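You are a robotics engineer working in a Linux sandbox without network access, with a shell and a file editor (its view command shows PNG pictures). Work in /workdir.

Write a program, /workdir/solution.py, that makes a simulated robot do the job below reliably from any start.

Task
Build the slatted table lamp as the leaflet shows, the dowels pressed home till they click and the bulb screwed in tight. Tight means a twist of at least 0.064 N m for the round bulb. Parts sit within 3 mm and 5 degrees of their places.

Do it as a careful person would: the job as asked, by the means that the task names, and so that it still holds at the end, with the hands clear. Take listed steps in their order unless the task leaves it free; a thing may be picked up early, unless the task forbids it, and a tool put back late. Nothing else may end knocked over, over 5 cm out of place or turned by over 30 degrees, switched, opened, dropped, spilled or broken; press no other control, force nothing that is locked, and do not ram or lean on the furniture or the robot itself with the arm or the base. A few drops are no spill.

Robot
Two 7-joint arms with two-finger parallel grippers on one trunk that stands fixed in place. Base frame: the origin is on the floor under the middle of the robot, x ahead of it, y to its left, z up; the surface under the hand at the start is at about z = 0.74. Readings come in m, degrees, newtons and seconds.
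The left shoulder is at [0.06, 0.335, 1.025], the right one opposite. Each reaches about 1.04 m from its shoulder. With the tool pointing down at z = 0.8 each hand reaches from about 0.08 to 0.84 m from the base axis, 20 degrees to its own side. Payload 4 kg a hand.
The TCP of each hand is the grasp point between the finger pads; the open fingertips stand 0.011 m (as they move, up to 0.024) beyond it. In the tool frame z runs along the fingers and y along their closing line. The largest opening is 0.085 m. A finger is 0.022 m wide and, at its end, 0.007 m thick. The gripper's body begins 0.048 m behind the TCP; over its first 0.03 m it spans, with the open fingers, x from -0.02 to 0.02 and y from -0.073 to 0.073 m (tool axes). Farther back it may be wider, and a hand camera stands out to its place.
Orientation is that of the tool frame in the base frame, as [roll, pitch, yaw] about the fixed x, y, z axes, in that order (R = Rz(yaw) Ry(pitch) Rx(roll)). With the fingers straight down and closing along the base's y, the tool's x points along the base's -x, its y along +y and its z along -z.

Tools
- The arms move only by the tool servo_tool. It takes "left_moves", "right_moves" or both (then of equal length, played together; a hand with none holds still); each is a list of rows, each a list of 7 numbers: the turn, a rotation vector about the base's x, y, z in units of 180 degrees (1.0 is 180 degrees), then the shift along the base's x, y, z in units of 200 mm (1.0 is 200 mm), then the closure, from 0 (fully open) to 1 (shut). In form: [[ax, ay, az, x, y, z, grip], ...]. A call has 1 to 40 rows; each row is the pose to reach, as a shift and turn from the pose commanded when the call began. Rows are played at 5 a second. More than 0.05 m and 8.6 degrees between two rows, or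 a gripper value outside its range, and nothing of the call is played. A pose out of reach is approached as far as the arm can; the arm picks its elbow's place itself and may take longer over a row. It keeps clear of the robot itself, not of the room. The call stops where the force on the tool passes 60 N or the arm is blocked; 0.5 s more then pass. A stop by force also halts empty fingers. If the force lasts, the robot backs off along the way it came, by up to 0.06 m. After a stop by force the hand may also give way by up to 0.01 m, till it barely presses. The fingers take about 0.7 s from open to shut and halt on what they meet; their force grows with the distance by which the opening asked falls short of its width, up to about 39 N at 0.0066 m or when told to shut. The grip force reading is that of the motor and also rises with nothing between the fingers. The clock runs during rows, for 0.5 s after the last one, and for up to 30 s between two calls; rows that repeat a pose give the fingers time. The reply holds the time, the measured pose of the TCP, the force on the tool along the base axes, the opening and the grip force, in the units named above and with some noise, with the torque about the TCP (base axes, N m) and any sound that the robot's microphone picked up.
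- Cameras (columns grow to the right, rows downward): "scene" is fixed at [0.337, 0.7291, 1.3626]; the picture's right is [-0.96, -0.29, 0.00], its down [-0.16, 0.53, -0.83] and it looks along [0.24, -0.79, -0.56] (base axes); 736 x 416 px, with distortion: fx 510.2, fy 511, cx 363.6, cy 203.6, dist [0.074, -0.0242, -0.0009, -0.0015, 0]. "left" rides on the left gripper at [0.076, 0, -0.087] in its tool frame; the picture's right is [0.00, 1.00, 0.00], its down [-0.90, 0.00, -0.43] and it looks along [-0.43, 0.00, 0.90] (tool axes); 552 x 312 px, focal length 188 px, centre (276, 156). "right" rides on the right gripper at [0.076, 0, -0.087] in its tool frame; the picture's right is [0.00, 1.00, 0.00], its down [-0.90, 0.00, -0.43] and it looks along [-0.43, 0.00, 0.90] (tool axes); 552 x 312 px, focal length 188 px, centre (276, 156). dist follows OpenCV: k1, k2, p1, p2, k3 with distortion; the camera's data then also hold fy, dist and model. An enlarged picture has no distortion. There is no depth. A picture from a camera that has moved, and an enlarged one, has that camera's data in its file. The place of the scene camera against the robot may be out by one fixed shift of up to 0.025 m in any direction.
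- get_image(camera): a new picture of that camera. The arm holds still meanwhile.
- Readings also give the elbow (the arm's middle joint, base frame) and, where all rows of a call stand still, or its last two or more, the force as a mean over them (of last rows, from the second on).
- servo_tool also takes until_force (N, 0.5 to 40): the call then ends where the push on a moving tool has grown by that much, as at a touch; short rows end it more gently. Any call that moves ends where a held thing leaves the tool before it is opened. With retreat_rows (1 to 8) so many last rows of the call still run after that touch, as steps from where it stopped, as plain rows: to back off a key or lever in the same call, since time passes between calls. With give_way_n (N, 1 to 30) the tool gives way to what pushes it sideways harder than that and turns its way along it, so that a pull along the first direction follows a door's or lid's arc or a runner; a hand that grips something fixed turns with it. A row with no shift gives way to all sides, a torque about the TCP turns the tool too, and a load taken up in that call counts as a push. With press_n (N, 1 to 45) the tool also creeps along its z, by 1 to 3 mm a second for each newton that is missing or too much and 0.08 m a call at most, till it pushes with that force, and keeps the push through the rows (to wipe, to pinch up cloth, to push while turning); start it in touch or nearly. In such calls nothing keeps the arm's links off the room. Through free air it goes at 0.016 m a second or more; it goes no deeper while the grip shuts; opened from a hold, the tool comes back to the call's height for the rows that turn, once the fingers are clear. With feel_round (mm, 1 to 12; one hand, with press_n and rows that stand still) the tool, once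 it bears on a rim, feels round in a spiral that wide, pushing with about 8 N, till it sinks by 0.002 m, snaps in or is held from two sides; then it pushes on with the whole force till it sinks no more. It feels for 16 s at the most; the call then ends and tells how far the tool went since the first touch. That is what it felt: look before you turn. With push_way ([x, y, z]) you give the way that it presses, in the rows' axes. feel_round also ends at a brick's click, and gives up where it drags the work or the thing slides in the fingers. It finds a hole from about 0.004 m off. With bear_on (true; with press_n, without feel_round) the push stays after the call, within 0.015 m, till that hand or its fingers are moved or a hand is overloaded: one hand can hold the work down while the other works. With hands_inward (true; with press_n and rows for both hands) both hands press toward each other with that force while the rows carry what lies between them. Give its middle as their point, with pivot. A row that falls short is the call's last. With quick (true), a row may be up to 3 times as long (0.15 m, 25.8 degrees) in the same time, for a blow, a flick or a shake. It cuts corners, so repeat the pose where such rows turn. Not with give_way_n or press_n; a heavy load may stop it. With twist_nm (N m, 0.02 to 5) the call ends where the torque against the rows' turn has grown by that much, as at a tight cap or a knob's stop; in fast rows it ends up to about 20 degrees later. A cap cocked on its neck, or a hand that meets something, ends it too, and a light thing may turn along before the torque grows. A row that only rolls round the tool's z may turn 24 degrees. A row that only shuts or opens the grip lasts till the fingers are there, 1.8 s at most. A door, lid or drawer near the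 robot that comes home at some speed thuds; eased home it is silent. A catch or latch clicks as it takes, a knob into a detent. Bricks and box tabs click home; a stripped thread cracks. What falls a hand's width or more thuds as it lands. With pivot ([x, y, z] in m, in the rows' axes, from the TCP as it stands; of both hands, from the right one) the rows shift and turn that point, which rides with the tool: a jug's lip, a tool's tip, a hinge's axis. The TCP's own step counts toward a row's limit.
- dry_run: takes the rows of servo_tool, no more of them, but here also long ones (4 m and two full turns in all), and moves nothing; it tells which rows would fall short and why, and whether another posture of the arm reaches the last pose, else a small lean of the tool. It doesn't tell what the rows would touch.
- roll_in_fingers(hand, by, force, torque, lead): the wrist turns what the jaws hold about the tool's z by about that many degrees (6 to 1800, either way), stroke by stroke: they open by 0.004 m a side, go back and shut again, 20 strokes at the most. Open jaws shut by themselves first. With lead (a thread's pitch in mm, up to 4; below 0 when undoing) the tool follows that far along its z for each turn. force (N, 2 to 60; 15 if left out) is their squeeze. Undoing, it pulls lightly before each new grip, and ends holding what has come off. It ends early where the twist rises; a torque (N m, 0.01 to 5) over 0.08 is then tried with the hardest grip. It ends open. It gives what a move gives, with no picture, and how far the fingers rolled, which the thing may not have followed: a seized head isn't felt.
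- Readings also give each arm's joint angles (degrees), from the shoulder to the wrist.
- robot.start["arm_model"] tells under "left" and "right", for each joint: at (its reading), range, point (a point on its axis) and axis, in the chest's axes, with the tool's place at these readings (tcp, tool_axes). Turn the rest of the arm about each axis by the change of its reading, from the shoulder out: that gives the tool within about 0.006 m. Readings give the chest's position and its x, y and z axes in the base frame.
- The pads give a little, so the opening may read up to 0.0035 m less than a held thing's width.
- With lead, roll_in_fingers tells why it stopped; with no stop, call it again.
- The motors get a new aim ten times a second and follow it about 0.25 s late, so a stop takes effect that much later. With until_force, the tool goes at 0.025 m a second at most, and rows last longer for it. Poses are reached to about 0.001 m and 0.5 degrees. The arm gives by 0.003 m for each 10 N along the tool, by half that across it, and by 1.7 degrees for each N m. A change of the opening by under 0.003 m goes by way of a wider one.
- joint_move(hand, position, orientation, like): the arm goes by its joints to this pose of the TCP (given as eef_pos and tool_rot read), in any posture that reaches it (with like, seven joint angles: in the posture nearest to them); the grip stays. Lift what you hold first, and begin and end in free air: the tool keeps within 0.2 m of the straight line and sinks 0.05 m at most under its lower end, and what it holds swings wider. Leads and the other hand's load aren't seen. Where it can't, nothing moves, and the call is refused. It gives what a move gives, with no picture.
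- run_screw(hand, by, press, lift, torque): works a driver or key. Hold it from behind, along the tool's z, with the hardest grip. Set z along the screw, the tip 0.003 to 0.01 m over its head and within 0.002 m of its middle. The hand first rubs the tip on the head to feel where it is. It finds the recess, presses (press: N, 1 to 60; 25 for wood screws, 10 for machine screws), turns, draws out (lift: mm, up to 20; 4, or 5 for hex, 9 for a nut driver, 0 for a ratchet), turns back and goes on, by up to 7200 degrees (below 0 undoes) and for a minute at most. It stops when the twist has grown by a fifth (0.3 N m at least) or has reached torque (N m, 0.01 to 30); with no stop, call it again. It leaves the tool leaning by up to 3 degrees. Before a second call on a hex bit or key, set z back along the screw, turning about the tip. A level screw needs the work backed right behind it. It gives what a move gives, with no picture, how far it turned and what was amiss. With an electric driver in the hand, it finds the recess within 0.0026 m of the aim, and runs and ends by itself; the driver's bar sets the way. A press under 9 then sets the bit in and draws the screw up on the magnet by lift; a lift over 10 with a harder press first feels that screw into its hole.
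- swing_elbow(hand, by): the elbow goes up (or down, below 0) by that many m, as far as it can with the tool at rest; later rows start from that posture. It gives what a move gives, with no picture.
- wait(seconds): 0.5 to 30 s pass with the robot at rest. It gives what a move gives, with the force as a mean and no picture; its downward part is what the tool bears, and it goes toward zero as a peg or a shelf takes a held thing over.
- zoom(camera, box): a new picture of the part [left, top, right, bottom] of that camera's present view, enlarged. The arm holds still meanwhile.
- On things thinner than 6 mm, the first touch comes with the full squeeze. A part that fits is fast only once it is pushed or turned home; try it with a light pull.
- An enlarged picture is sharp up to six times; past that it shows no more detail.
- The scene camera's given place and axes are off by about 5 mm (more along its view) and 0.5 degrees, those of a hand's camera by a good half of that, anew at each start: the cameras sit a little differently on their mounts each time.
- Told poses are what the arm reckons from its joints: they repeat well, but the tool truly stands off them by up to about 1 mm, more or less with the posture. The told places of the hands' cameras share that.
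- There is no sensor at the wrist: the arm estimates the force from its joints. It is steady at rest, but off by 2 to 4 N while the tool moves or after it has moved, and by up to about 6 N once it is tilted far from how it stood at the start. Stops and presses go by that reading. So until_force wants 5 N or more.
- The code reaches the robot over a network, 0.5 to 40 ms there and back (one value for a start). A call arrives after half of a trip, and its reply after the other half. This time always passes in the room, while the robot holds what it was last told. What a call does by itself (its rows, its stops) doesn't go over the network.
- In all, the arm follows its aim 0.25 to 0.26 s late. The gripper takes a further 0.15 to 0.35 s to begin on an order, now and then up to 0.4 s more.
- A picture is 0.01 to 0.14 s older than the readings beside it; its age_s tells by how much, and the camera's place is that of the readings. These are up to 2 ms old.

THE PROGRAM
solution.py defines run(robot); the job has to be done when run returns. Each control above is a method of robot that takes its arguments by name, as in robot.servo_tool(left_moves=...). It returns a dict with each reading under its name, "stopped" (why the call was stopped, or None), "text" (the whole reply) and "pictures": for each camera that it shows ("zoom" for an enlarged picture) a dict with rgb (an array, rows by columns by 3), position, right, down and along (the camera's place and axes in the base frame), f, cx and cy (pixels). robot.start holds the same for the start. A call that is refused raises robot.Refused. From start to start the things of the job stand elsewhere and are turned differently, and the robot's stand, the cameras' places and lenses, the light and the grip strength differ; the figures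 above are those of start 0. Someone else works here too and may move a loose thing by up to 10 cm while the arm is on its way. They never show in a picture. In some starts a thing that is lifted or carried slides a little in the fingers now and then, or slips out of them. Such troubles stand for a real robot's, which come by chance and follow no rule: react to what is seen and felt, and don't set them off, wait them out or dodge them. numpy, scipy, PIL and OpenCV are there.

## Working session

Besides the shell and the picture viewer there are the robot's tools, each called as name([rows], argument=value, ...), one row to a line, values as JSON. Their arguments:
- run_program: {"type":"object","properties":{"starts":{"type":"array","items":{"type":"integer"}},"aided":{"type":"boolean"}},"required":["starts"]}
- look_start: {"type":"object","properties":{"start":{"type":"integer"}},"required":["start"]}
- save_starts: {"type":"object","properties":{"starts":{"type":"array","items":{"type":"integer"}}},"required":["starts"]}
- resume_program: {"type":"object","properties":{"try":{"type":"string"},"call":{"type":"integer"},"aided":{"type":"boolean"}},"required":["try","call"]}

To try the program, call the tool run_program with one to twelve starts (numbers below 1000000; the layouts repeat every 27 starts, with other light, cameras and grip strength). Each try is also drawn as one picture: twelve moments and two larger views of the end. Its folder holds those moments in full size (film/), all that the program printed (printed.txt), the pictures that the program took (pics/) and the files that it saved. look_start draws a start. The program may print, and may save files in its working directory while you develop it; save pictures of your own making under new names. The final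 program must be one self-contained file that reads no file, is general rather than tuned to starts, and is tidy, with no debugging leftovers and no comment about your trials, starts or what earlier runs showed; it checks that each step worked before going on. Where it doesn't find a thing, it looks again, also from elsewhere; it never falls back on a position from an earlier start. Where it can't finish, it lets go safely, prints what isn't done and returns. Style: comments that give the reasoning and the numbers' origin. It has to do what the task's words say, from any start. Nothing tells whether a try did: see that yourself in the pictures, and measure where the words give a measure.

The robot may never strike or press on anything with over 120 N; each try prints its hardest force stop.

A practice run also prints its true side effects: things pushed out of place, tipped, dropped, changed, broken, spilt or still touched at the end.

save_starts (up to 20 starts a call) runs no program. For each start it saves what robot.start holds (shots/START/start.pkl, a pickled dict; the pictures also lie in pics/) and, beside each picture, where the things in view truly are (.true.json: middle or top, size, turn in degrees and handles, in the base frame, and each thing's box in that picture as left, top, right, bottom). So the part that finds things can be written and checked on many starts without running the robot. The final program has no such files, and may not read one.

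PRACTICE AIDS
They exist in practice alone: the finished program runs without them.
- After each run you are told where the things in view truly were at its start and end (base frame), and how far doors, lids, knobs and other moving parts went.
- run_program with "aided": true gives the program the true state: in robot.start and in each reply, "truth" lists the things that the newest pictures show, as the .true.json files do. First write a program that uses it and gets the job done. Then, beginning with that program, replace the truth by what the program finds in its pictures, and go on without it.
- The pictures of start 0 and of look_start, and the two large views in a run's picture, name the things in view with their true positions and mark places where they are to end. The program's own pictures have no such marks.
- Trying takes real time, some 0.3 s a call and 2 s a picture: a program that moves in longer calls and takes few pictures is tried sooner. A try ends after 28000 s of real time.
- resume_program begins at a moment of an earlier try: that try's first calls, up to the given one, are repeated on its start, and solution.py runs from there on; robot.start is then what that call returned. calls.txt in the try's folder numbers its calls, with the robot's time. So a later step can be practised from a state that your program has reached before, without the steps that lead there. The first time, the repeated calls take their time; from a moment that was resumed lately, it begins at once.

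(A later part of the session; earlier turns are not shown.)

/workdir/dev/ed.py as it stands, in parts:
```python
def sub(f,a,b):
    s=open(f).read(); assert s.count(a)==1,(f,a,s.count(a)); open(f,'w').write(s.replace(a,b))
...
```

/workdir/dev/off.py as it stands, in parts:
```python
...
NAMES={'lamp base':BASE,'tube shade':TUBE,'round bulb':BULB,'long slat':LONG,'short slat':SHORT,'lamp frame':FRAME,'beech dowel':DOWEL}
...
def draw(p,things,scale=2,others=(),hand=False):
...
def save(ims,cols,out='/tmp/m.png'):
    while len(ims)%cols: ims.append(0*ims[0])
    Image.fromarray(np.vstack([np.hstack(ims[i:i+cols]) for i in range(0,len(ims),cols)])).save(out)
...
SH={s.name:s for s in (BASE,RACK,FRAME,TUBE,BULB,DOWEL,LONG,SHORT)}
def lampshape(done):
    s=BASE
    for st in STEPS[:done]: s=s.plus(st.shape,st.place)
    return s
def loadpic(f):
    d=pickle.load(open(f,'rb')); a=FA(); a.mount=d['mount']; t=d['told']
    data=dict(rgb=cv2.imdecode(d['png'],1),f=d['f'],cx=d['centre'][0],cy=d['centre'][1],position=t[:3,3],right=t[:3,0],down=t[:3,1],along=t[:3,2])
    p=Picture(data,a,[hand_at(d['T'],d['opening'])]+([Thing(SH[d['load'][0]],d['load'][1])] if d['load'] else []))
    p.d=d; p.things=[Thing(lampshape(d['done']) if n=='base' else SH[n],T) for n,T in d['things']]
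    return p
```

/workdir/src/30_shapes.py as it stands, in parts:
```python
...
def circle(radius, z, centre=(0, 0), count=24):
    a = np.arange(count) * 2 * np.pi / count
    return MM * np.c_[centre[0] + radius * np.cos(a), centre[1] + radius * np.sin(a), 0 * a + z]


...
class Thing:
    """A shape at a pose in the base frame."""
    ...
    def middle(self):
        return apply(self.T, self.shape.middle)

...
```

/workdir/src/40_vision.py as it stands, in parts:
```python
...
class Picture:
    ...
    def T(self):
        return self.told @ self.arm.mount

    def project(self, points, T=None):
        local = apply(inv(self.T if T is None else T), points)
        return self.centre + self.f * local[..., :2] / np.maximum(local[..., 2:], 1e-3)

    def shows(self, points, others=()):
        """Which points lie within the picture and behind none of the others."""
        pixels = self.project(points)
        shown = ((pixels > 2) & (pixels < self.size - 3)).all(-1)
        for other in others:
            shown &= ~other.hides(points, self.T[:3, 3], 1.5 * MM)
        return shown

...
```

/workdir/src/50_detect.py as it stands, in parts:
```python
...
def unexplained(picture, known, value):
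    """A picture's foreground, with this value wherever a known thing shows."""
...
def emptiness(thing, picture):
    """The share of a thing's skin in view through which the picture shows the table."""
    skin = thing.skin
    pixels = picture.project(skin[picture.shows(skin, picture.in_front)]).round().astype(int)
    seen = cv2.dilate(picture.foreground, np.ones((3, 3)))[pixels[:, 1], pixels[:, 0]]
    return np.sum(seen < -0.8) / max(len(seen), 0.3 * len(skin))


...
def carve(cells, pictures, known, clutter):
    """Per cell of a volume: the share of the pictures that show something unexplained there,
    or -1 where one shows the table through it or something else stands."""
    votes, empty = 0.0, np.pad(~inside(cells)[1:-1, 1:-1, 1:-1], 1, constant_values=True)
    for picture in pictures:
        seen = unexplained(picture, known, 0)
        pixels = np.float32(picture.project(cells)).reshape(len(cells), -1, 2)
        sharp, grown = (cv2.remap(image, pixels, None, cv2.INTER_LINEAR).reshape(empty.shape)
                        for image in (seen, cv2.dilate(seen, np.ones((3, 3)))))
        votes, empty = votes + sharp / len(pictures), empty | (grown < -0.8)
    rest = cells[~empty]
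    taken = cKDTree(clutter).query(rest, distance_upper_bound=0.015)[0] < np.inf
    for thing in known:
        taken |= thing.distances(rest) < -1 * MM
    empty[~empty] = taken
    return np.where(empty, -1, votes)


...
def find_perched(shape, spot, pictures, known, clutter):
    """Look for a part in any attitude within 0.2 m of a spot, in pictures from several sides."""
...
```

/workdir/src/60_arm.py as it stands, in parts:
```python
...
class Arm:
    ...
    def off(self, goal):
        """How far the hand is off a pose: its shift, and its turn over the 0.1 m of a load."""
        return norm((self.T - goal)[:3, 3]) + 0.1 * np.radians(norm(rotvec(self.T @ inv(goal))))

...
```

```bash
cd /workdir && sed -n 330,620p src/80_job.py; cat dev/hooks.py dev/build.sh dev/ed.py dev/off.py dev/lg.sh
```

```text
    def tidy(self):
        """Find what was lost. If a part lies on others, lay it on the table and tell so."""
        self.seek_strays()
        for thing in filter(perched, self.others()):
            self.relocate(thing)
            return True
        return False

    def recover(self):
        """After trouble: put back what is held, or note that it fell, and lift the hand clear."""
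        for arm in self.arms:
            thing = arm.load
            if thing and not arm.slipped:
                with suppress(Trouble):
                    self.use(arm)
                    self.put_down(self.origin)
            if arm.load and not arm.slipped:
                with suppress(Trouble):
                    arm.feel(raised(arm.T, TABLE - thing.corners[:, 2].min()))
            if arm.load:
                arm.let_go()
                self.lose(thing)
        with suppress(Trouble):
            self.arm.glide(backed(self.arm.T, 0.02))
            self.arm.glide(self.arm.lifted(self.arm.T, SAFE))
            if self.arm.wound_up:
                self.arm.park()

    def persist(self, action):
        """Repeat an action till it tells that it is done."""
        for _ in range(TRIES):
            try:
                if action():
                    return
            except Trouble as trouble:
                print(f'Trying again: {trouble}.')
                self.recover()
        raise Unfinished('a step kept failing')

    # Step 1: the base

    def crowd(self, site):
        """The things that would lie too near a lamp on this site to be gripped beside it.

        The hand is 69 mm wide to each side at the lamp's height, and the lamp's side stands
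        11 mm within its base; the bulb and the shade are gripped early, and higher up.
        """
        def distance(points):
            return norm(np.maximum(np.abs(apply(inv(site), points)[:, :2]) - (0.088, 0.068), 0), axis=1).min()

        return [t for t in self.others(self.lamp) if distance(t.skin) < (0.025 if t.shape in ROUND else 0.045)]

    def choose_site(self):
        """The place for the base that takes the fewest moves, among those that both arms reach.

        With the fingers straight down over the dowels a hand reaches 0.70 m from its shoulder,
        and the lamp's farthest grip lies 0.08 m from its middle.
        """
        def cost(site):
            reach = max(norm(site[:2, 3] - arm.shoulder[:2]) for arm in self.arms)
            crowd = self.crowd(site) if reach < 0.615 else None
            if crowd is None or any(thing.shape in (RACK, DOWEL) for thing in crowd):
                return np.inf
            way = norm((site - now)[:2, 3]) + abs(wrap(heading(site[:3, 0]) - heading(now[:3, 0]), 180)) / 900
            return len(crowd) + 1.2 * (site is not now) + way + reach

        now = self.lamp.T
        return min([now] + [flat(x, y, TABLE, yaw) for x, y, yaw in product(
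            np.arange(0.4, 0.59, 0.02), np.arange(-0.1, 0.11, 0.02), range(0, 180, 15))], key=cost)

    def place_base(self):
        """One move towards a base that stands free on its site; tells whether it does."""
        if self.tidy():
            return False
        base = self.lamp
        if self.site is None:
            self.site = self.choose_site()
        crowd = self.crowd(self.site)
        if crowd:
            self.relocate(crowd[0])
        elif norm((base.T - self.site)[:2, 3]) > 0.01 or abs(base.T[:3, 0] @ self.site[:3, 1]) > 0.1:
            found = self.plan(base, [self.site, self.site @ turned('z', 180)], lean=25)
            if not found:
                raise Unfinished('there is no way to grip the base')
            self.pick(found)
            self.put_down(found.goal)
        else:
            self.site = None
        return self.site is None

    # The other steps

    def bring(self, step):
        """Take a part to its place if one can go there straight, else move one to where it can."""
        if self.tidy():
            return None
        lamp = self.lamp
        seat = raised(step.place, THREAD if step.shape is BULB else 0)
        goals = [lamp.T @ seat @ turned('z', yaw) for yaw in range(0, 360, 15 if step.shape in ROUND else 180)]
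        # Slats slide down the dowels by themselves; from under 60 mm they do so without a knock.
        limits = dict(rise=step.entry * MM - seat[2, 3] + 0.02, drop=0.0 if step.shape in ROUND else 0.06)
        parts = sorted(self.find(step.shape.name), key=lambda part: norm(part.middle - lamp.middle))
        for part in parts:
            found = self.plan(part, goals, lean=22 if upright(part) or part.shape is not DOWEL else 58, **limits)
            if found:
                seat = inv(lamp.T) @ found.goal
                self.pick(found)
                return self.insert(step, seat, limits['drop'])
        return self.relocate(parts[0])

    def sight(self):
        """Measure the load and the lamp in one picture, so that the camera's errors cancel."""
        lamp = self.lamp
        picture = self.arm.photo(np.vstack([lamp.corners, self.arm.load.corners]))
        if not self.measure_load(picture):
            raise Trouble(f'the {self.arm.load.name} is not seen in the hand as it was gripped')
        return self.measure_lamp(picture)

    def insert(self, step, seat, most_drop):
        """Lower the load onto its seat, a pose in the lamp's frame, and let go of it there."""
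        arm, part = self.arm, self.arm.load
        entry = step.entry * MM - step.place[2, 3] - (THREAD if step.shape is BULB else 0)

        def hand(rise, nudge=(0, 0)):
            return pose((*np.multiply(nudge, MM), rise)) @ self.lamp.T @ seat @ inv(arm.grasp)

        for nudge in NUDGES:
            # Over its hole, a dowel's tip is taken for the hole's rim; so it is seen 15 mm aside.
            above = hand(entry + 0.02)
            aside = above[:2, 1] * np.sign(above[:2, 1] @ (self.lamp.T - above)[:2, 3]) * 15 * (step.shape is DOWEL)
            if self.use(arm).off(above) > 0.035:
                arm.travel(hand(entry + 0.02, aside))
                if not self.sight():
                    continue
            if not (arm.feel(hand(entry + 8 * MM, aside)) and self.sight()):
                arm.glide(raised(arm.T, 0.02))
                continue
            drop = least_drop(hand(0), arm.width, self.others(), most_drop + 5 * MM)
            if drop is None:
                raise Trouble(f'the {part.name} has slid too far in the fingers')
            arm.settle(hand(entry + 5 * MM, nudge))
            # 5 mm down, a part is past the chamfers, so it is in its hole or over its dowels.
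            arm.heard = ''
            arm.feel(hand(max(entry - 9 * MM, drop), nudge), force=2 * TOUCH, step=2 * MM)
            if (arm.T - hand(entry))[2, 3] < -5 * MM:
                down = raised(arm.T, (hand(drop) - arm.T)[2, 3])
                if step.shape is not DOWEL:
                    arm.feel(raised(down, -1 * MM), force=2 * TOUCH, step=3 * MM)
                    break
                if self.press(down) or (arm.T - down)[2, 3] < 5 * MM:
                    break
            arm.glide(raised(arm.T, (hand(entry + 8 * MM) - arm.T)[2, 3]))
        else:
            raise Trouble(f'the {part.name} does not enter')
        self.release()
        self.lose(part)

    def press(self, seated):
        """Press a dowel till it clicks, at 10 to 12 N; the arm gives 3 mm for each 10 N."""
        self.arm.feel(raised(seated, -8 * MM), force=20, step=2 * MM)
        self.fast = 'snap' in self.arm.heard or 'click' in self.arm.heard
        return self.fast

    def inspect(self, step):
        """How far a step's part stands above its place, or None if it isn't on the lamp.

        A slat is seen along its length, where the shade doesn't hide it, from either end.
        """
        lamp, arm = self.lamp, self.arm
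        part = Thing(step.shape, lamp.T @ step.place)
        yaw, easy = tool_yaw(arm.T), arm.easy_yaw(tool_pose(part.middle, 0))
        yaw += wrap(heading(part.T[:3, 0]) - yaw, 180) * (step.shape not in ROUND)
        for twist in np.clip(wrap(yaw - easy + np.array([0, 180])), -135, 135):
            part.T = lamp.T @ step.place
            arm.travel(tool_pose((*part.middle[:2], SAFE + 0.04), easy + twist))
            picture = arm.photo(np.vstack([lamp.corners, part.corners]))
            whole = Thing(lamp.shape.plus(step.shape, step.place), lamp.T)
            found = fit(whole, [picture], self.others(lamp), sliding(whole, 6))
            if found.share > SURE:
                lamp.T = found.T
            # The parts have about 1 mm of play. A dowel's height is told by its click instead;
            # the others may have stuck anywhere on their way down from the entry.
            guesses = [(0, 0.1)] + [(rise, 16) for rise in range(16, step.entry + 12 - round(step.place[2, 3] / MM), 30)
                                    if step.shape is not DOWEL]
            fits = []
            for rise, reach in guesses:
                part.T = raised(lamp.T @ step.place, rise * MM)
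                fits.append(fit(part, [picture], self.others(), freedoms(
                    part.T, part.shape.radius, x=1.5, y=1.5, z=reach, X=1.5, Y=1.5, Z=1.5)))
            found = first_best(fits, 0.15)
            if found.share > SURE and found.count > 15:
                return (found.T - lamp.T @ step.place)[2, 3]
        if not self.measure_lamp(picture):
            raise Trouble('the lamp has been moved')
        return None

    def screw_in(self, proud):
        """Turn the bulb till the twist reaches 0.1 N m, well over the 0.064 N m asked for."""
        arm = self.arm
        globe = self.lamp.T[:3, 3] + UP * (0.087 + proud)
        hand = tool_pose(globe + 5 * MM * UP, arm.easy_yaw(tool_pose(globe, 0)))
        arm.travel(backed(hand, 0.06))
        arm.fingers(0.04 + SPARES[0])
        if not self.measure_lamp(arm.photo(self.lamp.corners), Thing(BULB, pose(globe - 0.052 * UP))):
            raise Trouble('the lamp has been moved')
        hand[:2, 3] = self.lamp.T[:2, 3]
        if not arm.feel(hand):
            raise Trouble('the hand met something on its way to the bulb')
        arm.settle(hand)
        arm.fingers(0)
        if arm.opening < 0.03:          # from above, the empty socket looks like the 40 mm globe
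            arm.glide(backed(arm.T, 0.05))
            return self.bring(STEPS[self.done])
        reply = arm.call('roll_in_fingers', hand=arm.name, by=1200, force=15, torque=0.1, lead=3.6)
        self.fast = 'rose to the torque' in reply['text']
        arm.fingers(0.04 + SPARES[0])
        arm.glide(backed(arm.T, 0.05))

    def push_home(self, step, proud):
        """Press on a part with the shut fingertips: on both its ends, as it may be stuck askew."""
        arm, part = self.arm, Thing(step.shape, self.lamp.T @ step.place)
        top, heights = part.corners[:, 2].max(), []
        outward = np.cross(UP, self.lamp.T[:3, :3] @ unit(step.place[:3, 3] * (1, 1, 0)))
        for side in (1,) if step.shape is DOWEL else (1, -1):
            options = []
            for x, turn, lean in product(PUSHES[part.name], range(0, 360, 90), (0, 12, 24)):
                spot = (*apply(part.T, side * x * MM * X)[:2], top)
                options.append(backed(tool_pose(spot, heading(part.T[:3, 0]) + turn, lean * outward), fingertip(0)))
            hand = next((T for T in options if arm.strain(T, 0.1, 30) < np.inf
                         and gap(hand_at(T, 0), self.others()) > 1.5 * MM), None)
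            if hand is None:
                continue
            arm.travel(raised(hand, proud + 0.02))
            arm.fingers(0)
            arm.heard = ''
            arm.feel(raised(hand, proud + 5 * MM))
            if step.shape is DOWEL:
                self.press(hand)
            else:
                arm.feel(raised(hand, -4 * MM), force=2 * TOUCH, step=2 * MM)
            heights.append((arm.T - hand)[2, 3])
            arm.glide(raised(arm.T, 0.02))
        if step.shape is not DOWEL:
            self.fast = max(heights, default=np.inf) < 2.5 * MM

    def advance(self):
        """One move towards the next step's part in its place; tells whether it is there."""
        step = STEPS[self.done]
        if any(norm((spot - self.lamp.middle)[:2]) > 0.12 for spot in list(self.last_seen.values())):
            self.seek_strays()
        proud = self.inspect(step) if step.shape in self.missing else None
        if proud is None:
            # The frame's height, found by touch, is the check on the whole stack under it.
            self.fast = step.shape in (TUBE, LONG, SHORT)
            self.bring(step)
        elif self.fast and proud < 4 * MM:
            self.missing.remove(step.shape)
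            self.last_seen.pop(step.shape, None)
            self.lamp.shape = self.lamp.shape.plus(step.shape, step.place)
            self.done += 1
            return True
        elif step.shape is BULB:
            self.screw_in(proud)
        else:
            self.push_home(step, proud)
        return False

    def build(self):
        self.persist(self.survey)
        self.persist(self.place_base)
        while self.done < len(STEPS):
            self.persist(self.advance)


def run(robot):
    job = Job(robot)
    try:
        job.build()
        print('The lamp is built.')
    except (Unfinished, Trouble, robot.Refused) as reason:
        left = ', '.join(step.shape.name for step in STEPS[job.done:])
        print(f'Stopped, because {reason}. Not fitted: {left}.')
        with suppress(Unfinished, Trouble, robot.Refused):
            job.recover()
    for arm in job.arms:
        with suppress(Trouble, robot.Refused):
            arm.park()


# ======================================================= DEV HOOKS (not part of the final file)
import time as _time, traceback as _tb, sys as _sys, pickle as _pk
_LOG = open('log.txt', 'w', buffering=1)
_S = dict(n=0, t=0.0, truth=None, depth=0, pic=0, job=None)
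_TN = {'base': 'lamp base', 'bulb': 'round bulb', 'frame': 'lamp frame', 'dowel': 'beech dowel'}
np.set_printoptions(precision=1, suppress=True, linewidth=200)


def _log(*a):
    print(f"{_S['n']:4d} {_S['t']:6.1f} " + ' ' * _S['depth'], *a, file=_LOG)


class _Robot:
    def __init__(s, r):
        s.r, s.start, s.Refused = r, r.start, r.Refused

    def __getattr__(s, tool):
        def f(**k):
            job = _S['job']
            if tool == 'servo_tool' and job and job.arm.load and _S.get('drop') is not None and 'until_force' not in k:
                key = job.arm.name + '_moves'
                if _S['drop'] < len(k[key]):
                    rows = [r[:6] + [1 - min(1, (job.arm.width + 0.012) / WIDE) if i >= _S['drop'] else r[6]] for i, r in enumerate(k[key][:_S['drop'] + 5])]
                    _S['drop'] = None
                    s.r.servo_tool(**{key: rows})
                    _log('INJECTED DROP', job.arm.load.name)
                    _S['n'] += 2
                    s.r.wait(seconds=1.5)
                    k = {key: [[0, 0, 0, 0, 0, 0, 1]] * 3}
                else:
                    _S['drop'] -= len(k[key])
            rep = getattr(s.r, tool)(**k)
            _S['n'] += 1
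            _S['t'] = rep.get('t', _S['t'])
            if rep.get('truth') and rep.get('pictures'):
                _S['truth'] = rep['truth']
            if rep.get('pictures'):
                _S['pic'] += 1
            heard = [l for l in rep['text'].splitlines() if l.startswith('heard')]
            if tool in ('servo_tool', 'roll_in_fingers', 'joint_move'):
                h = k.get('hand') or ('left' if 'left_moves' in k else 'right')
                rows = len(k.get(h + '_moves', []))
                _log(f". {h[0]}{rows}{'u%g' % k['until_force'] if 'until_force' in k else ''}", np.array(rep[h + '_eef_pos']) * 1000,
                     np.array(rep[h + '_tool_rot']).round(), 'F', np.array(rep[h + '_contact_force']), 'w%.1f' % (1000 * rep[h + '_grip_width']),
                     'j1 %.0f j2 %.0f j7 %.0f' % tuple(rep[h + '_joint angles'][i] for i in (0, 1, 6)), ('STOP ' + (str(rep['stopped'])[11:17] if 'changed' in rep['stopped'] else rep['stopped'][:150])) if rep['stopped'] else '', *heard)
                if tool != 'servo_tool' or (rep['stopped'] and 'changed' not in str(rep['stopped'])):
                    _log('TEXT', [l for l in rep['text'].splitlines() if not l.startswith(('left_', 'right_', 'chest', 't:'))])
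            elif heard:
                _log(*heard)
            return rep
        return f


def _err(thing):
    if not _S['truth']:
        return ''
    ts = [t for t in _S['truth'] if t['name'] == _TN.get(thing.name, thing.name)]
    if not ts:
        return 'no truth'
    mid = apply(thing.T, (0, 0, 0.028)) if thing.name == 'base' else thing.middle
    t = min(ts, key=lambda t: norm(t['centre'] - mid))
    tilt = np.degrees(np.arccos(min(1, abs(thing.T[2, 2]))))
    return f"err {(mid - t['centre']) * 1000}" + ('' if thing.shape in ROUND else f" yaw {wrap(heading(thing.T[:3, 0]) - t['yaw'], 180):.1f}") + f" tilt {tilt:.1f}/{t['tilt']}"


def _draw(p, things, others, name):
    k = 1100 / p.size[0]
    im = cv2.resize(np.uint8(p.rgb), None, fx=k, fy=k, interpolation=cv2.INTER_CUBIC)
    for t in things:
        tr = Trace(t, p, others)
        if len(tr.lines):
            tr.match(np.eye(4), 0.8)
            for q, f in zip(tr.pixels, tr.found):
                cv2.circle(im, np.int32(((q + 0.5) * k - 0.5) * 16), 22, (0, 0, 255) if f else (255, 0, 0), -1, cv2.LINE_AA, 4)
    cv2.imwrite(name, im[..., ::-1], [cv2.IMWRITE_JPEG_QUALITY, 80])


_fit0 = fit


def fit(thing, pictures, others, motion):
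    r = _fit0(thing, pictures, others, motion)
    who = _sys._getframe(1).f_code.co_name
    who = _sys._getframe(2).f_code.co_name if who == '<listcomp>' else who
    if who not in ('judge', 'calibrate'):
        new = Thing(thing.shape, r[0])
        _log(f"FIT {who} {thing.name} share {r[1]:.2f} n {r[2]} moved {(new.middle - thing.middle) * 1000} {rotvec(r[0] @ inv(thing.T))}", _err(new))
        p = pictures[0]
        keep = p.in_front
        p.in_front = [t for t in keep if t is not thing]
        if 0: _draw(p, [new], [o for o in others if o is not thing], f"f{_S['n']:04d}_{who}_{thing.name.split()[0]}.jpg")
        p.in_front = keep
    return r


_cal0 = calibrate


def calibrate(arm, pictures, thing):
    r = _cal0(arm, pictures, thing)
    _log(f'CAL {arm.name} share {r:.2f}', arm.mount[:3, 3] * 1000, rotvec(arm.mount).round(2).tolist(), _err(thing))
    return r


_disc0 = discover


def discover(shapes, pictures, known, clutter):
    t0 = _time.process_time()
    r = _disc0(shapes, pictures, known, clutter)
    _log(f'DISC {len(shapes)} wanted {len(pictures)} pics {_time.process_time() - t0:.1f}s:', *[f'{t.name}{(t.middle * 1000).round().astype(int)}' for t in r])
    return r


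def _desc(a):
    if isinstance(a, Plan):
        p, q = a.thing.T @ a.grasp.hand, a.goal @ inv(a.grasp.held)
        return f"{a.arm.name} {a.thing.name} at {a.thing.middle * 1000} grip {a.grasp.hand[:3, 3] * 1000} lean {norm(tool_lean(p)):.0f}/{norm(tool_lean(q)):.0f} yaw {tool_yaw(p):.0f}/{tool_yaw(q):.0f} spare {a.spare * 1000:.0f}"
    if isinstance(a, Thing):
        return f'{a.name}{(a.middle * 1000).round()}'
    if isinstance(a, Step):
        return f'{a.shape.name}'
    if isinstance(a, np.ndarray) and a.shape == (4, 4):
        return f'{a[:3, 3] * 1000}y{heading(a[:3, 0]):.0f}'
    if isinstance(a, (float, np.floating)):
        return f'{a:.4f}'
    return str(a) if isinstance(a, (str, bool, int, np.bool_, type(None))) else '_'


def _wrap(cls, name):
    f0 = getattr(cls, name, None)
    if f0 is None:
        return

    def f(self, *a, **k):
        _log('>', name, *map(_desc, a))
        _S['depth'] += 1
        t0 = _time.process_time()
        try:
            r = f0(self, *a, **k)
        except Exception as e:
            if not hasattr(e, 'told'):
                e.told = 1
                _log('!!', type(e).__name__, e)
            raise
        finally:
            _S['depth'] -= 1
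        if r is not None:
            _log('<', name, _desc(r), f'cpu {_time.process_time() - t0:.1f}')
        return r
    setattr(cls, name, f)


for _n in 'survey seek_strays lose pick put_down relocate recover choose_site bring insert press inspect screw_in push_home release shove'.split():
    _wrap(Job, _n)
_DROP = 0.55
_pick0, _perch0 = Job.pick, find_perched


def _pick(self, plan):
    _S['drop'] = None
    _pick0(self, plan)
    rng = _S.setdefault('rng', np.random.default_rng(int(self.arms[0].first.rgb.sum()) % 99991))
    key = (self.done, self.site is None)
    if key not in _S.setdefault('dropped', set()) and rng.random() < _DROP * (0.3 if plan.thing.name == 'base' else 1):
        _S['drop'] = int(rng.integers(3, 20))
    _S['dropped'].add(key)


def find_perched(shape, spot, pictures, known, clutter):
    t0 = _time.process_time()
    r = _perch0(shape, spot, pictures, known, clutter)
    _pk.dump(dict(name=shape.name, spot=spot, pics=[p.n for p in pictures], known=[(t.name, t.T) for t in known], clutter=clutter, done=_S['job'].done), open(f"perch{_S['n']:04d}.pkl", 'wb'))
    _log(f'PERCH {shape.name} {_time.process_time() - t0:.1f}s', *((r.middle * 1000, _err(r)) if r else ('none',)))
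    return r


Job.pick = _pick
_photo0, _play0, _init0 = Arm.photo, Arm.play, Job.__init__


def _init(self, robot):
    _init0(self, robot)
    _S['job'] = self


def _photo(self, points=None):
    p, j = _photo0(self, points), _S['job']
    p.n = _S['n']
    _pk.dump(dict(png=cv2.imencode('.png', np.uint8(p.rgb))[1], told=p.told, f=p.f, centre=p.centre, arm=self.name, T=self.T, opening=self.opening, mount=self.mount,
                  load=self.load and (self.load.name, self.load.T), width=self.width, things=[(t.name, t.T) for t in j.others()], done=j.done, truth=_S['truth'],
                  missing=[s.name for s in j.missing], who=_sys._getframe(1).f_code.co_name), open(f"p{_S['n']:04d}.pkl", 'wb'))
    return p


def _play(self, poses, **k):
    r = _play0(self, poses, **k)
    if not r and self.off(poses[-1]) > 0.0025:
        _log('   off', (self.T - poses[-1])[:3, 3] * 1000, rotvec(self.T @ inv(poses[-1])))
    return r


Arm.photo, Arm.play, Job.__init__ = _photo, _play, _init
_adv0 = Job.advance


def _adv(self):
    if _S.get('done') != self.done:
        _S['done'] = self.done
        _log(f'===== STEP {self.done} {STEPS[self.done].shape.name}')
        _pk.dump(dict(things=[(t.name, t.T) for t in self.things], clutter=self.clutter, missing=[s.name for s in self.missing], done=self.done,
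                      mounts=[a.mount for a in self.arms], n=_S['n'], arm=self.arm.name, closure=[a.closure for a in self.arms]), open(f'state{self.done}.pkl', 'wb'))
    return _adv0(self)


Job.advance = _adv
_run0 = run


def run(robot):
    t0 = _time.time()
    try:
        _run0(_Robot(robot))
    except Exception:
        _log(_tb.format_exc())
        print(_tb.format_exc()[-600:])
    print(f"calls {_S['n']} pics {_S['pic']} t {_S['t']:.0f} real {_time.time() - t0:.0f} cpu {_time.process_time():.0f}")
#!/bin/bash
cd /workdir; cat src/*.py > solution.py; [ "$1" = dev ] && cat dev/hooks.py >> solution.py; python3 -m py_compile solution.py; wc -l solution.py
def sub(f,a,b):
    s=open(f).read(); assert s.count(a)==1,(f,a,s.count(a)); open(f,'w').write(s.replace(a,b))
def span(f,a,b,new):
    s=open(f).read(); assert s.count(a)==1,(f,a,s.count(a)); i=s.index(a); j=s.index(b,i+1) if b else len(s); open(f,'w').write(s[:i]+new+s[j:])
HD,PO,S,V,D,A,P,J=['/workdir/src/'+n+'.py' for n in '10_head 20_pose 30_shapes 40_vision 50_detect 60_arm 70_plan 80_job'.split()]; H='/workdir/dev/hooks.py'
# offline helpers
import glob, pickle, time, sys
exec(''.join(open(f).read() for f in sorted(glob.glob('/workdir/src/*.py'))))
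from PIL import Image
np.set_printoptions(precision=4,suppress=True,linewidth=200)
class FA:
    def __init__(s): s.mount=np.eye(4)
NAMES={'lamp base':BASE,'tube shade':TUBE,'round bulb':BULB,'long slat':LONG,'short slat':SHORT,'lamp frame':FRAME,'beech dowel':DOWEL}
def survey(s):
    S=pickle.load(open(f'/workdir/runs/007_start{s}/survey.pkl','rb')); A={'left':FA(),'right':FA()}
    P=[Picture(e['pic'],A[e['hand']],[hand_at(e['T'],min(e['w'],0.085))]) for e in S]
    tr={}
    for e in S:
        for t in e['truth'] or []:
            if t['name'] in NAMES: tr[(t['name'],tuple(t['centre']))]=Thing(NAMES[t['name']],flat(*t['centre'][:2],t['foot_top_z'][0],t['yaw']))
    return P,list(tr.values()),A
def draw(p,things,scale=2,others=(),hand=False):
    im=cv2.resize(np.uint8(p.rgb),None,fx=scale,fy=scale,interpolation=cv2.INTER_CUBIC)
    for t in things:
        tr=Trace(t,p,[o for o in [*things,*others,*p.in_front] if o is not t])
        if len(tr.lines)==0: continue
        tr.match(np.eye(4),0.8)
        for q,f in zip(tr.pixels,tr.found): cv2.circle(im,np.int32(((q+0.5)*scale-0.5)*16),14,(0,0,255) if f else (255,0,0),-1,cv2.LINE_AA,4)
    if hand:
        h=p.in_front[0]
        for c in h.shape.solids[:7]:
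            w=apply(h.T,c); H=ConvexHull(w); seg=chop(w[np.vstack([H.simplices[:,:2],H.simplices[:,1:],H.simplices[:,::2]])],0.002).reshape(-1,3)
            seg=seg[apply(inv(p.T),seg)[:,2]>0.01]
            if len(seg): cv2.polylines(im,[cv2.convexHull(np.int32((p.project(seg)+0.5)*scale))],True,(255,255,0),1)
    return im
def save(ims,cols,out='/tmp/m.png'):
    while len(ims)%cols: ims.append(0*ims[0])
    Image.fromarray(np.vstack([np.hstack(ims[i:i+cols]) for i in range(0,len(ims),cols)])).save(out)
def calib_truth(P,T,A):
    mount=freedoms(np.eye(4),0.57,**dict.fromkeys('xyzXYZ',3))
    for n,a in A.items():
        PP=[p for p in P if p.arm is a]; num=np.zeros(6)
        G=[t for t in T if t.shape in(BASE,LONG,SHORT,FRAME)]
        trs=[]
        for p in PP:
            for t in G:
                tr=Trace(t,p,[o for o in T+p.in_front if o is not t])
                if len(tr.lines)>40: trs.append((tr,fit(t,[p],T,sliding(t,8))[0]))
        for g in (1.5,1.0):
            for tr,M in trs: tr.match(M if g>1.2 else np.eye(4),g)
            num=least_squares(lambda n:np.concatenate([n]+[t.misfit(np.eye(4),t.picture.told@mount(n)) for t,_ in trs]),num,loss='soft_l1',f_scale=2).x
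            a.mount=mount(num)
        a.num=num
def csurvey(s):
    P,T,A=survey(s); f=f'/tmp/cal{s}.pkl'
    try: M=pickle.load(open(f,'rb'))
    except Exception: calib_truth(P,T,A); M={n:a.mount for n,a in A.items()}; pickle.dump(M,open(f,'wb')); print(s,[a.num.round(1) for a in A.values()])
    for n in A: A[n].mount=M[n]
    return P,T,A
import json, os
LENS=np.eye(4); LENS[:3,3]=(0.076,0,-0.087); LENS[:3,:3]=np.transpose([(0,1,0),(-0.9026,0,-0.4305),(-0.4305,0,0.9026)])
def rawpics(run,mounts=None,w=0.085):
    A={'left':FA(),'right':FA()}; P=[]
    for k,m in zip(A,mounts or []): A[k].mount=m
    for f in sorted(glob.glob(f'/workdir/runs/{run}/pics/*.json'),key=lambda f:int(os.path.basename(f).split('_')[0])):
        nm=os.path.basename(f)[:-5].split('_')[1]
        if nm not in A or os.path.basename(f).startswith('000'): continue
        d=json.load(open(f)); d['rgb']=np.array(Image.open(f[:-4]+'png').convert('RGB')); d.setdefault('f',188); d.setdefault('cx',276); d.setdefault('cy',156)
        p=Picture(d,A[nm],[]); p.in_front=[hand_at(p.told@inv(LENS),w)]; p.file=f; P.append(p)
    return P
SH={s.name:s for s in (BASE,RACK,FRAME,TUBE,BULB,DOWEL,LONG,SHORT)}
def lampshape(done):
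    s=BASE
    for st in STEPS[:done]: s=s.plus(st.shape,st.place)
    return s
def loadpic(f):
    d=pickle.load(open(f,'rb')); a=FA(); a.mount=d['mount']; t=d['told']
    data=dict(rgb=cv2.imdecode(d['png'],1),f=d['f'],cx=d['centre'][0],cy=d['centre'][1],position=t[:3,3],right=t[:3,0],down=t[:3,1],along=t[:3,2])
    p=Picture(data,a,[hand_at(d['T'],d['opening'])]+([Thing(SH[d['load'][0]],d['load'][1])] if d['load'] else []))
    p.d=d; p.things=[Thing(lampshape(d['done']) if n=='base' else SH[n],T) for n,T in d['things']]
    return p
#!/bin/bash
# log without the plain moves:  lg.sh RUNDIR [from] [to] [width]
awk -v a=${2:-0} -v b=${3:-99999} '$1+0>=a && $1+0<=b' $1/log.txt | grep -v '^ *[0-9]* *[0-9.]* *\. [lr][0-9]* .* j7 [-0-9]* *$' | sed -e 's/  */ /g' -e 's/\[ /[/g' -e 's/ \]/]/g' | cut -c1-${4:-170}
```

```bash
cd /workdir && cat /tmp/t7.py /tmp/v.py; ls runs/013_start*/perch*.pkl | sed 's/runs.013_//' | tr '\n' ' '; grep -h PERCH runs/013_start*/log.txt | cut -c1-140
```

```text
exec(open('/workdir/dev/off.py').read())
P=[loadpic(f'/workdir/runs/012_start62/p{n:04d}.pkl') for n in (211,213,215)]
C=pickle.load(open('/workdir/runs/012_start62/state3.pkl','rb'))['clutter']
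K=P[0].things
f0=fit_freely
def fit_freely(t,p,k):
    r=f0(t,p,k); print(t.middle,t.T[:3,2],'->',Thing(t.shape,r.T).middle,r.T[:3,2],r.share,r.count,time.time()-t0); return r
t0=time.time(); t=find_perched(DOWEL,np.array([.581,.147]),P,K,C); print(time.time()-t0,t and t.middle)
exec(open('/workdir/dev/off.py').read())
ims=[]
for run in sys.argv[1:]:
  for f in sorted(glob.glob(f'/workdir/runs/{run}/perch*.pkl'))[:2]:
    d=pickle.load(open(f,'rb')); best=None
    for n in d['pics'][:3]:
        p=loadpic(f'/workdir/runs/{run}/p{n:04d}.pkl')
        ts=[t for t in p.d['truth'] if t['name']=='beech dowel' and t['centre'][2]<0.809]
        if ts:
            t=min(ts,key=lambda t:norm((t['centre']-d['spot'])[:2])); c=p.project(np.array(t['centre'])); 
            if best is None or abs(c[1]-90)<best[0]: best=(abs(c[1]-90),p,c,t)
    if not best: continue
    _,p,c,t=best; im=cv2.getRectSubPix(np.uint8(p.rgb),(150,110),tuple(map(float,c))); im=cv2.resize(im,None,fx=2.4,fy=2.4,interpolation=cv2.INTER_CUBIC)
    cv2.putText(im,f"{run[-2:]} {f[-8:-4]} z{t['centre'][2]} t{t['tilt']}",(4,16),0,0.55,(255,255,0),2); ims.append(im)
save(ims,3)
start3/perch0080.pkl start3/perch0130.pkl start54/perch0174.pkl start55/perch0104.pkl start55/perch0193.pkl start56/perch0080.pkl start56/perch0114.pkl start56/perch0176.pkl start62/perch0190.pkl start62/perch0225.pkl start62/perch0244.pkl start62/perch0263.pkl start62/perch0286.pkl start63/perch0155.pkl start65/perch0389.pkl start67/perch0081.pkl start67/perch0188.pkl start67/perch0204.pkl   80  211.8   PERCH bulb 2.4s none
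 130  321.9    PERCH dowel 2.4s [564.7 142.9 765. ] err [1.7 0.9 2. ] tilt 73.2/74
 174  386.6   PERCH dowel 2.4s [664.6 292.2 805.8] err [-105.4    2.2   -5.2] tilt 0.4/0
 104  249.7   PERCH dowel 1.9s none
 193  425.4   PERCH dowel 2.6s [662.  231.4 767.2] err [ 2.  -0.6  0.2] tilt 87.5/90
  80  196.5   PERCH dowel 2.3s [654.  310.1 805.1] err [ 0.  -0.9  0.1] tilt 0.5/0
 114  260.4   PERCH dowel 2.2s [657.2 310.  805.1] err [ 0.2 -1.   0.1] tilt 2.7/3
 176  374.6   PERCH dowel 2.5s [577.6 390.8 761.5] err [ 0.6 -0.2  0.5] tilt 75.5/76
 190  391.5   PERCH dowel 2.6s none
 225  481.3   PERCH dowel 2.5s none
 244  524.5   PERCH dowel 2.3s none
 263  570.8   PERCH dowel 2.3s none
 286  637.6   PERCH dowel 2.0s none
 155  332.8   PERCH dowel 2.4s [665.3 327.8 805.4] err [ 0.3 -2.2  0.4] tilt 0.6/0
 389  864.6    PERCH short slat 8.3s none
  81  205.9   PERCH dowel 2.7s none
 188  422.0   PERCH bulb 2.5s none
 204  478.2   PERCH long slat 8.1s none
```

```bash
cd /workdir && cat > /tmp/t8.py <<'E'
exec(open('/workdir/dev/off.py').read())
TN={v.name:k for k,v in NAMES.items()}
def load(run,n):
    d=pickle.load(open(f'/workdir/runs/{run}/perch{n:04d}.pkl','rb'))
    P=[loadpic(f'/workdir/runs/{run}/p{k:04d}.pkl') for k in d['pics']]
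    K=[Thing(lampshape(d['done']) if n=='base' else SH[n],T) for n,T in d['known']]
    tr={tuple(t['centre']):t for p in P for t in p.d['truth'] if t['name']==TN[d['name']]}
    return d,P,K,list(tr.values())
f0=fit_freely
def fit_freely(t,p,k):
    r=f0(t,p,k); n=Thing(t.shape,r.T); print('  ',t.middle,t.T[:3,2].round(2),'->',n.middle,r.T[:3,2].round(2),round(r.share,2),r.count,[round(emptiness(n,q),2) for q in p]); G.append(n); return r
if __name__=='__main__':
  ims=[]
  for a in sys.argv[1:]:
    run,n=a.split(':'); d,P,K,tr=load('013_start'+run,int(n)); G=[]
    print(a,d['name'],d['spot'],[(t['centre'],t['tilt']) for t in tr], 'known',[k.middle.round(3).tolist() for k in K if k.name==d['name']])
    t=find_perched(SH[d['name']],d['spot'],P,K,d['clutter']); print(' =>',t and t.middle)
    c=min(tr,key=lambda t:t['centre'][2] if d['name']=='dowel' else norm((t['centre']-d['spot'])[:2]))['centre']
    for p in P:
        im=draw(p,K+G[:1],3); q=p.project(np.array(c))*3
        ims.append(cv2.getRectSubPix(im,(330,300),tuple(map(float,q))))
  save(ims,5)
E
python3 /tmp/t8.py 55:104 67:81 62:190
```

```text
55:104 dowel [0.6683 0.1064 0.9651] [([0.77, 0.23, 0.811], 0), ([0.77, 0.19, 0.811], 0), ([0.77, 0.15, 0.811], 0), ([0.623, 0.11, 0.767], 90)] known [[0.771, 0.189, 0.811], [0.771, 0.229, 0.811], [0.771, 0.149, 0.811]]
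   [0.8131 0.0206 0.8346] [ 0.22 -0.44 -0.87] -> [0.8084 0.0194 0.8379] [ 0.24 -0.46 -0.85] 0.45 128 [np.float64(0.0), np.float64(0.0), np.float64(0.0), np.float64(0.0), np.float64(0.0)]
   [0.7992 0.0275 0.8608] [ 0.5  -0.02 -0.86] -> [0.8008 0.0226 0.8617] [ 0.51 -0.02 -0.86] 0.38 76 [np.float64(0.0), np.float64(0.0), np.float64(0.0), np.float64(0.0), np.float64(0.0)]
   [0.8041 0.0062 0.843 ] [ 0.29 -0.28 -0.92] -> [0.8005 0.0073 0.8476] [ 0.3  -0.25 -0.92] 0.4 78 [np.float64(0.0), np.float64(0.0), np.float64(0.0), np.float64(0.0), np.float64(0.0)]
   [0.8097 0.051  0.8509] [ 0.44  0.04 -0.9 ] -> [0.8159 0.0544 0.8535] [ 0.35 -0.01 -0.94] 0.49 73 [np.float64(0.0), np.float64(0.0), np.float64(0.0), np.float64(0.0), np.float64(0.0)]
 => None
67:81 dowel [0.772  0.2093 0.9648] [([0.77, 0.33, 0.811], 0), ([0.77, 0.29, 0.811], 0), ([0.77, 0.25, 0.811], 0), ([0.653, 0.233, 0.767], 90)] known [[0.771, 0.33, 0.811], [0.772, 0.29, 0.811], [0.772, 0.25, 0.811]]
   [0.8262 0.1328 0.8483] [-0.17 -0.15  0.97] -> [0.8221 0.1344 0.8529] [-0.14 -0.2   0.97] 0.23 307 [np.float64(0.0), np.float64(0.0), np.float64(0.0), np.float64(0.0), np.float64(0.0)]
   [0.8221 0.1275 0.8534] [ 0.26  0.32 -0.91] -> [0.8289 0.1262 0.8491] [ 0.26  0.31 -0.91] 0.25 261 [np.float64(0.0), np.float64(0.0), np.float64(0.0), np.float64(0.0), np.float64(0.0)]
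   [0.8257 0.1308 0.8387] [-0.03 -0.23  0.97] -> [0.8172 0.1347 0.8428] [-0.07 -0.18  0.98] 0.28 305 [np.float64(0.0), np.float64(0.0), np.float64(0.0), np.float64(0.0), np.float64(0.0)]
   [0.8244 0.1236 0.8445] [-0.09  0.06  0.99] -> [0.8335 0.1261 0.8412] [-0.08  0.06  1.  ] 0.23 270 [np.float64(0.0), np.float64(0.0), np.float64(0.0), np.float64(0.0), np.float64(0.0)]
 => None
62:190 dowel [0.7705 0.239  0.965 ] [([0.77, 0.283, 0.811], 4), ([0.736, 0.308, 0.769], 91), ([0.622, -0.072, 0.815], 0), ([0.638, 0.054, 0.745], 90)] known [[0.771, 0.287, 0.811], [0.643, 0.05, 0.745]]
   [0.8133 0.101  0.8389] [-0.21 -0.1   0.97] -> [0.8165 0.1034 0.8377] [-0.2  -0.06  0.98] 0.3 174 [np.float64(0.0), np.float64(0.0), np.float64(0.0), np.float64(0.0), np.float64(0.0)]
   [0.8217 0.1018 0.8417] [ 0.09  0.07 -0.99] -> [0.8177 0.1023 0.8451] [ 0.09  0.03 -1.  ] 0.34 175 [np.float64(0.0), np.float64(0.0), np.float64(0.0), np.float64(0.0), np.float64(0.01)]
   [0.8091 0.0954 0.8336] [-0.33 -0.22  0.92] -> [0.8049 0.0907 0.8368] [-0.35 -0.22  0.91] 0.48 133 [np.float64(0.0), np.float64(0.0), np.float64(0.0), np.float64(0.0), np.float64(0.0)]
   [0.8099 0.1022 0.8468] [-0.48 -0.09  0.87] -> [0.8108 0.0979 0.8435] [-0.49 -0.08  0.87] 0.32 133 [np.float64(0.0), np.float64(0.0), np.float64(0.0), np.float64(0.0), np.float64(0.0)]
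 => None
```

View /tmp/m.png

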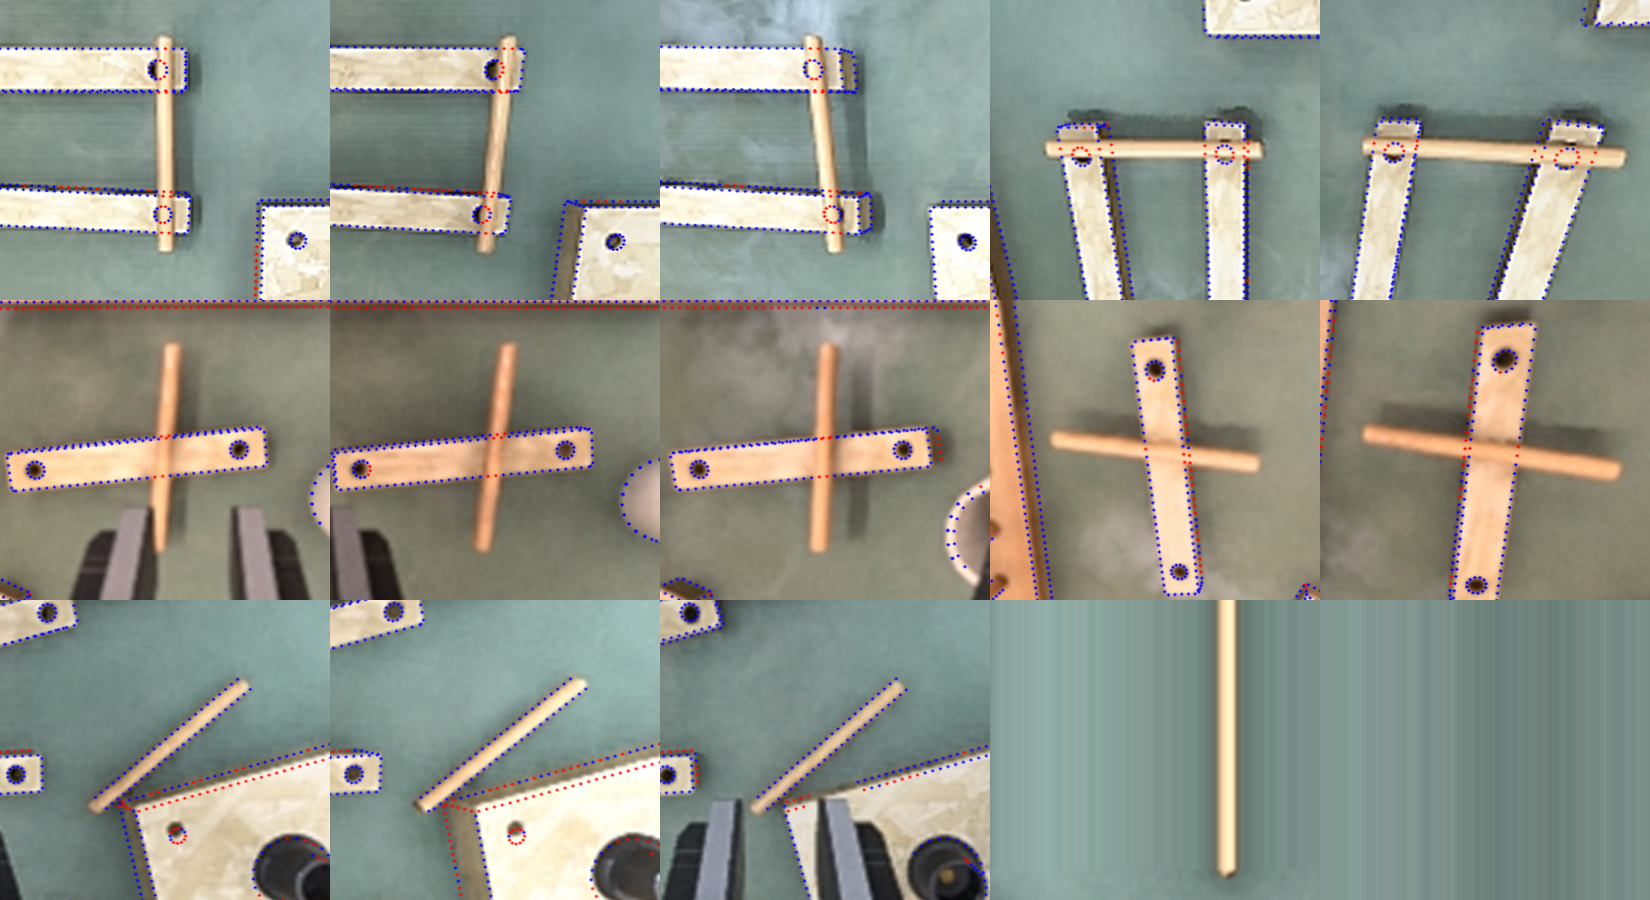

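```bash
cd /workdir && cat > /tmp/e.py <<'E'
exec(open('/workdir/dev/ed.py').read())
sub(D,'''        seen = unexplained(picture, known, 0)
        pixels = np.float32(picture.project(cells))''','''        seen = unexplained(picture, known, 0)
        for pixel in picture.project(clutter[picture.shows(clutter)]):      # 10 pixels are about 15 mm
            cv2.circle(seen, np.int32(pixel), 10, 0, -1)
        pixels = np.float32(picture.project(cells))''')
E
python3 /tmp/e.py; sed -i 's/\[round(emptiness(n,q),2) for q in p\]/round(max(emptiness(n,q) for q in p),2)/' /tmp/t8.py; python3 /tmp/t8.py 55:104 67:81 62:190 62:225 3:80 65:389| cut -c1-250
```

```text
55:104 dowel [0.6683 0.1064 0.9651] [([0.77, 0.23, 0.811], 0), ([0.77, 0.19, 0.811], 0), ([0.77, 0.15, 0.811], 0), ([0.623, 0.11, 0.767], 90)] known [[0.771, 0.189, 0.811], [0.771, 0.229, 0.811], [0.771, 0.149, 0.811]]
   [0.625  0.1091 0.7692] [ 1.    0.02 -0.06] -> [0.6246 0.1101 0.7673] [ 1.    0.   -0.06] 0.92 249 0.0
   [0.6166 0.1096 0.7647] [ 1.   -0.02  0.01] -> [0.6218 0.1098 0.7674] [ 1.   -0.01 -0.  ] 0.92 265 0.0
 => [0.6246 0.1101 0.7673]
67:81 dowel [0.772  0.2093 0.9648] [([0.77, 0.33, 0.811], 0), ([0.77, 0.29, 0.811], 0), ([0.77, 0.25, 0.811], 0), ([0.653, 0.233, 0.767], 90)] known [[0.771, 0.33, 0.811], [0.772, 0.29, 0.811], [0.772, 0.25, 0.811]]
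   [0.6575 0.2325 0.7665] [-1.    0.06  0.01] -> [0.6539 0.2336 0.768 ] [-1.    0.09  0.01] 0.91 256 0.0
 => [0.6539 0.2336 0.768 ]
62:190 dowel [0.7705 0.239  0.965 ] [([0.77, 0.283, 0.811], 4), ([0.736, 0.308, 0.769], 91), ([0.622, -0.072, 0.815], 0), ([0.638, 0.054, 0.745], 90)] known [[0.771, 0.287, 0.811], [0.643, 0.05, 0.745]]
   [0.7274 0.3055 0.7976] [-0.02  0.43 -0.9 ] -> [0.732  0.3016 0.7941] [-0.1   0.37 -0.92] 0.4 144 0.06
   [0.7309 0.3005 0.7905] [ 0.09 -0.54  0.83] -> [0.7324 0.3012 0.792 ] [ 0.1  -0.54  0.84] 0.45 166 0.05
   [0.7352 0.2932 0.7845] [-0.23  0.69 -0.69] -> [0.741  0.2915 0.7833] [-0.24  0.73 -0.64] 0.56 254 0.0
 => None
62:225 dowel [0.7846 0.2765 0.811 ] [([0.77, 0.283, 0.811], 4), ([0.736, 0.308, 0.769], 91), ([0.622, -0.072, 0.815], 0), ([0.638, 0.054, 0.745], 90)] known [[0.643, 0.05, 0.745], [0.771, 0.287, 0.811]]
   [0.7296 0.308  0.7989] [-0.05  0.38 -0.92] -> [0.7321 0.3069 0.7974] [-0.13  0.34 -0.93] 0.41 154 0.03
   [0.7316 0.3023 0.7927] [ 0.14 -0.49  0.86] -> [0.735  0.2996 0.793 ] [ 0.17 -0.53  0.83] 0.5 209 0.02
   [0.7393 0.2939 0.7833] [ 0.31 -0.65  0.69] -> [0.7422 0.2951 0.7789] [ 0.35 -0.66  0.66] 0.55 254 0.0
 => None
3:80 bulb [0.4995 0.2122 0.9357] [([0.417, 0.125, 0.758], 82)] known []
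   [0.4202 0.1207 0.7574] [-0.14 -0.98 -0.16] -> [0.4195 0.1231 0.7616] [-0.14 -0.98 -0.16] 0.62 294 0.09
   [0.4209 0.1128 0.7661] [-0.2  -0.69 -0.7 ] -> [0.4217 0.1188 0.7694] [-0.28 -0.7  -0.65] 0.52 283 0.18
 => None
65:389 short slat [ 0.5159 -0.1435  0.911 ] [([0.722, -0.215, 0.751], 0), ([0.538, -0.604, 0.751], 0), ([0.544, -0.51, 0.751], 0), ([0.521, -0.12, 0.804], 55)] known [[0.539, -0.603, 0.751], [0.544, -0.509, 0.751], [0.721, -0.215, 0.751]]
   [ 0.5491 -0.1075  0.8446] [-0.75 -0.49 -0.45] -> [ 0.55   -0.1073  0.8403] [-0.73 -0.52 -0.44] 0.27 499 0.24
   [ 0.5491 -0.1075  0.8446] [ 0.42 -0.87  0.26] -> [ 0.5509 -0.1063  0.8397] [ 0.46 -0.84  0.29] 0.28 499 0.19
   [ 0.5491 -0.1075  0.8446] [-0.01 -1.    0.  ] -> [ 0.5403 -0.1129  0.839 ] [-0.01 -1.   -0.1 ] 0.37 443 0.2
   [ 0.5389 -0.1161  0.8387] [-0.34 -0.79 -0.51] -> [ 0.5369 -0.1122  0.8394] [-0.33 -0.82 -0.47] 0.36 539 0.19
   [ 0.5389 -0.1161  0.8387] [-0.17 -0.92 -0.36] -> [ 0.5333 -0.1138  0.8373] [-0.17 -0.92 -0.35] 0.39 517 0.14
   [ 0.5389 -0.1161  0.8387] [ 0.01 -0.98 -0.19] -> [ 0.5328 -0.1138  0.8373] [-0.02 -0.99 -0.17] 0.42 502 0.11
   [ 0.547  -0.0673  0.8015] [-0.83 -0.55 -0.  ] -> [ 0.5409 -0.067   0.7999] [-0.82 -0.57  0.06] 0.28 359 0.01
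   [ 0.547  -0.0673  0.8015] [-0.03  0.05  1.  ] -> [ 0.5417 -0.067   0.7964] [0.01 0.07 1.  ] 0.3 401 0.0
   [ 0.547  -0.0673  0.8015] [-0.8  -0.55 -0.26] -> [ 0.5435 -0.0667  0.7998] [-0.81 -0.56 -0.2 ] 0.31 407 0.03
   [ 0.531  -0.1199  0.8307] [-0.04 -0.9  -0.44] -> [ 0.524  -0.117   0.8238] [-0.01 -0.91 -0.42] 0.43 518 0.11
   [ 0.531  -0.1199  0.8307] [ 0.34 -0.91  0.23] -> [ 0.5254 -0.1239  0.8259] [ 0.37 -0.92  0.14] 0.32 503 0.16
   [ 0.531  -0.1199  0.8307] [ 0.22 -0.97  0.  ] -> [ 0.5319 -0.1212  0.8255] [ 0.25 -0.97  0.01] 0.38 541 0.16
 => None
```

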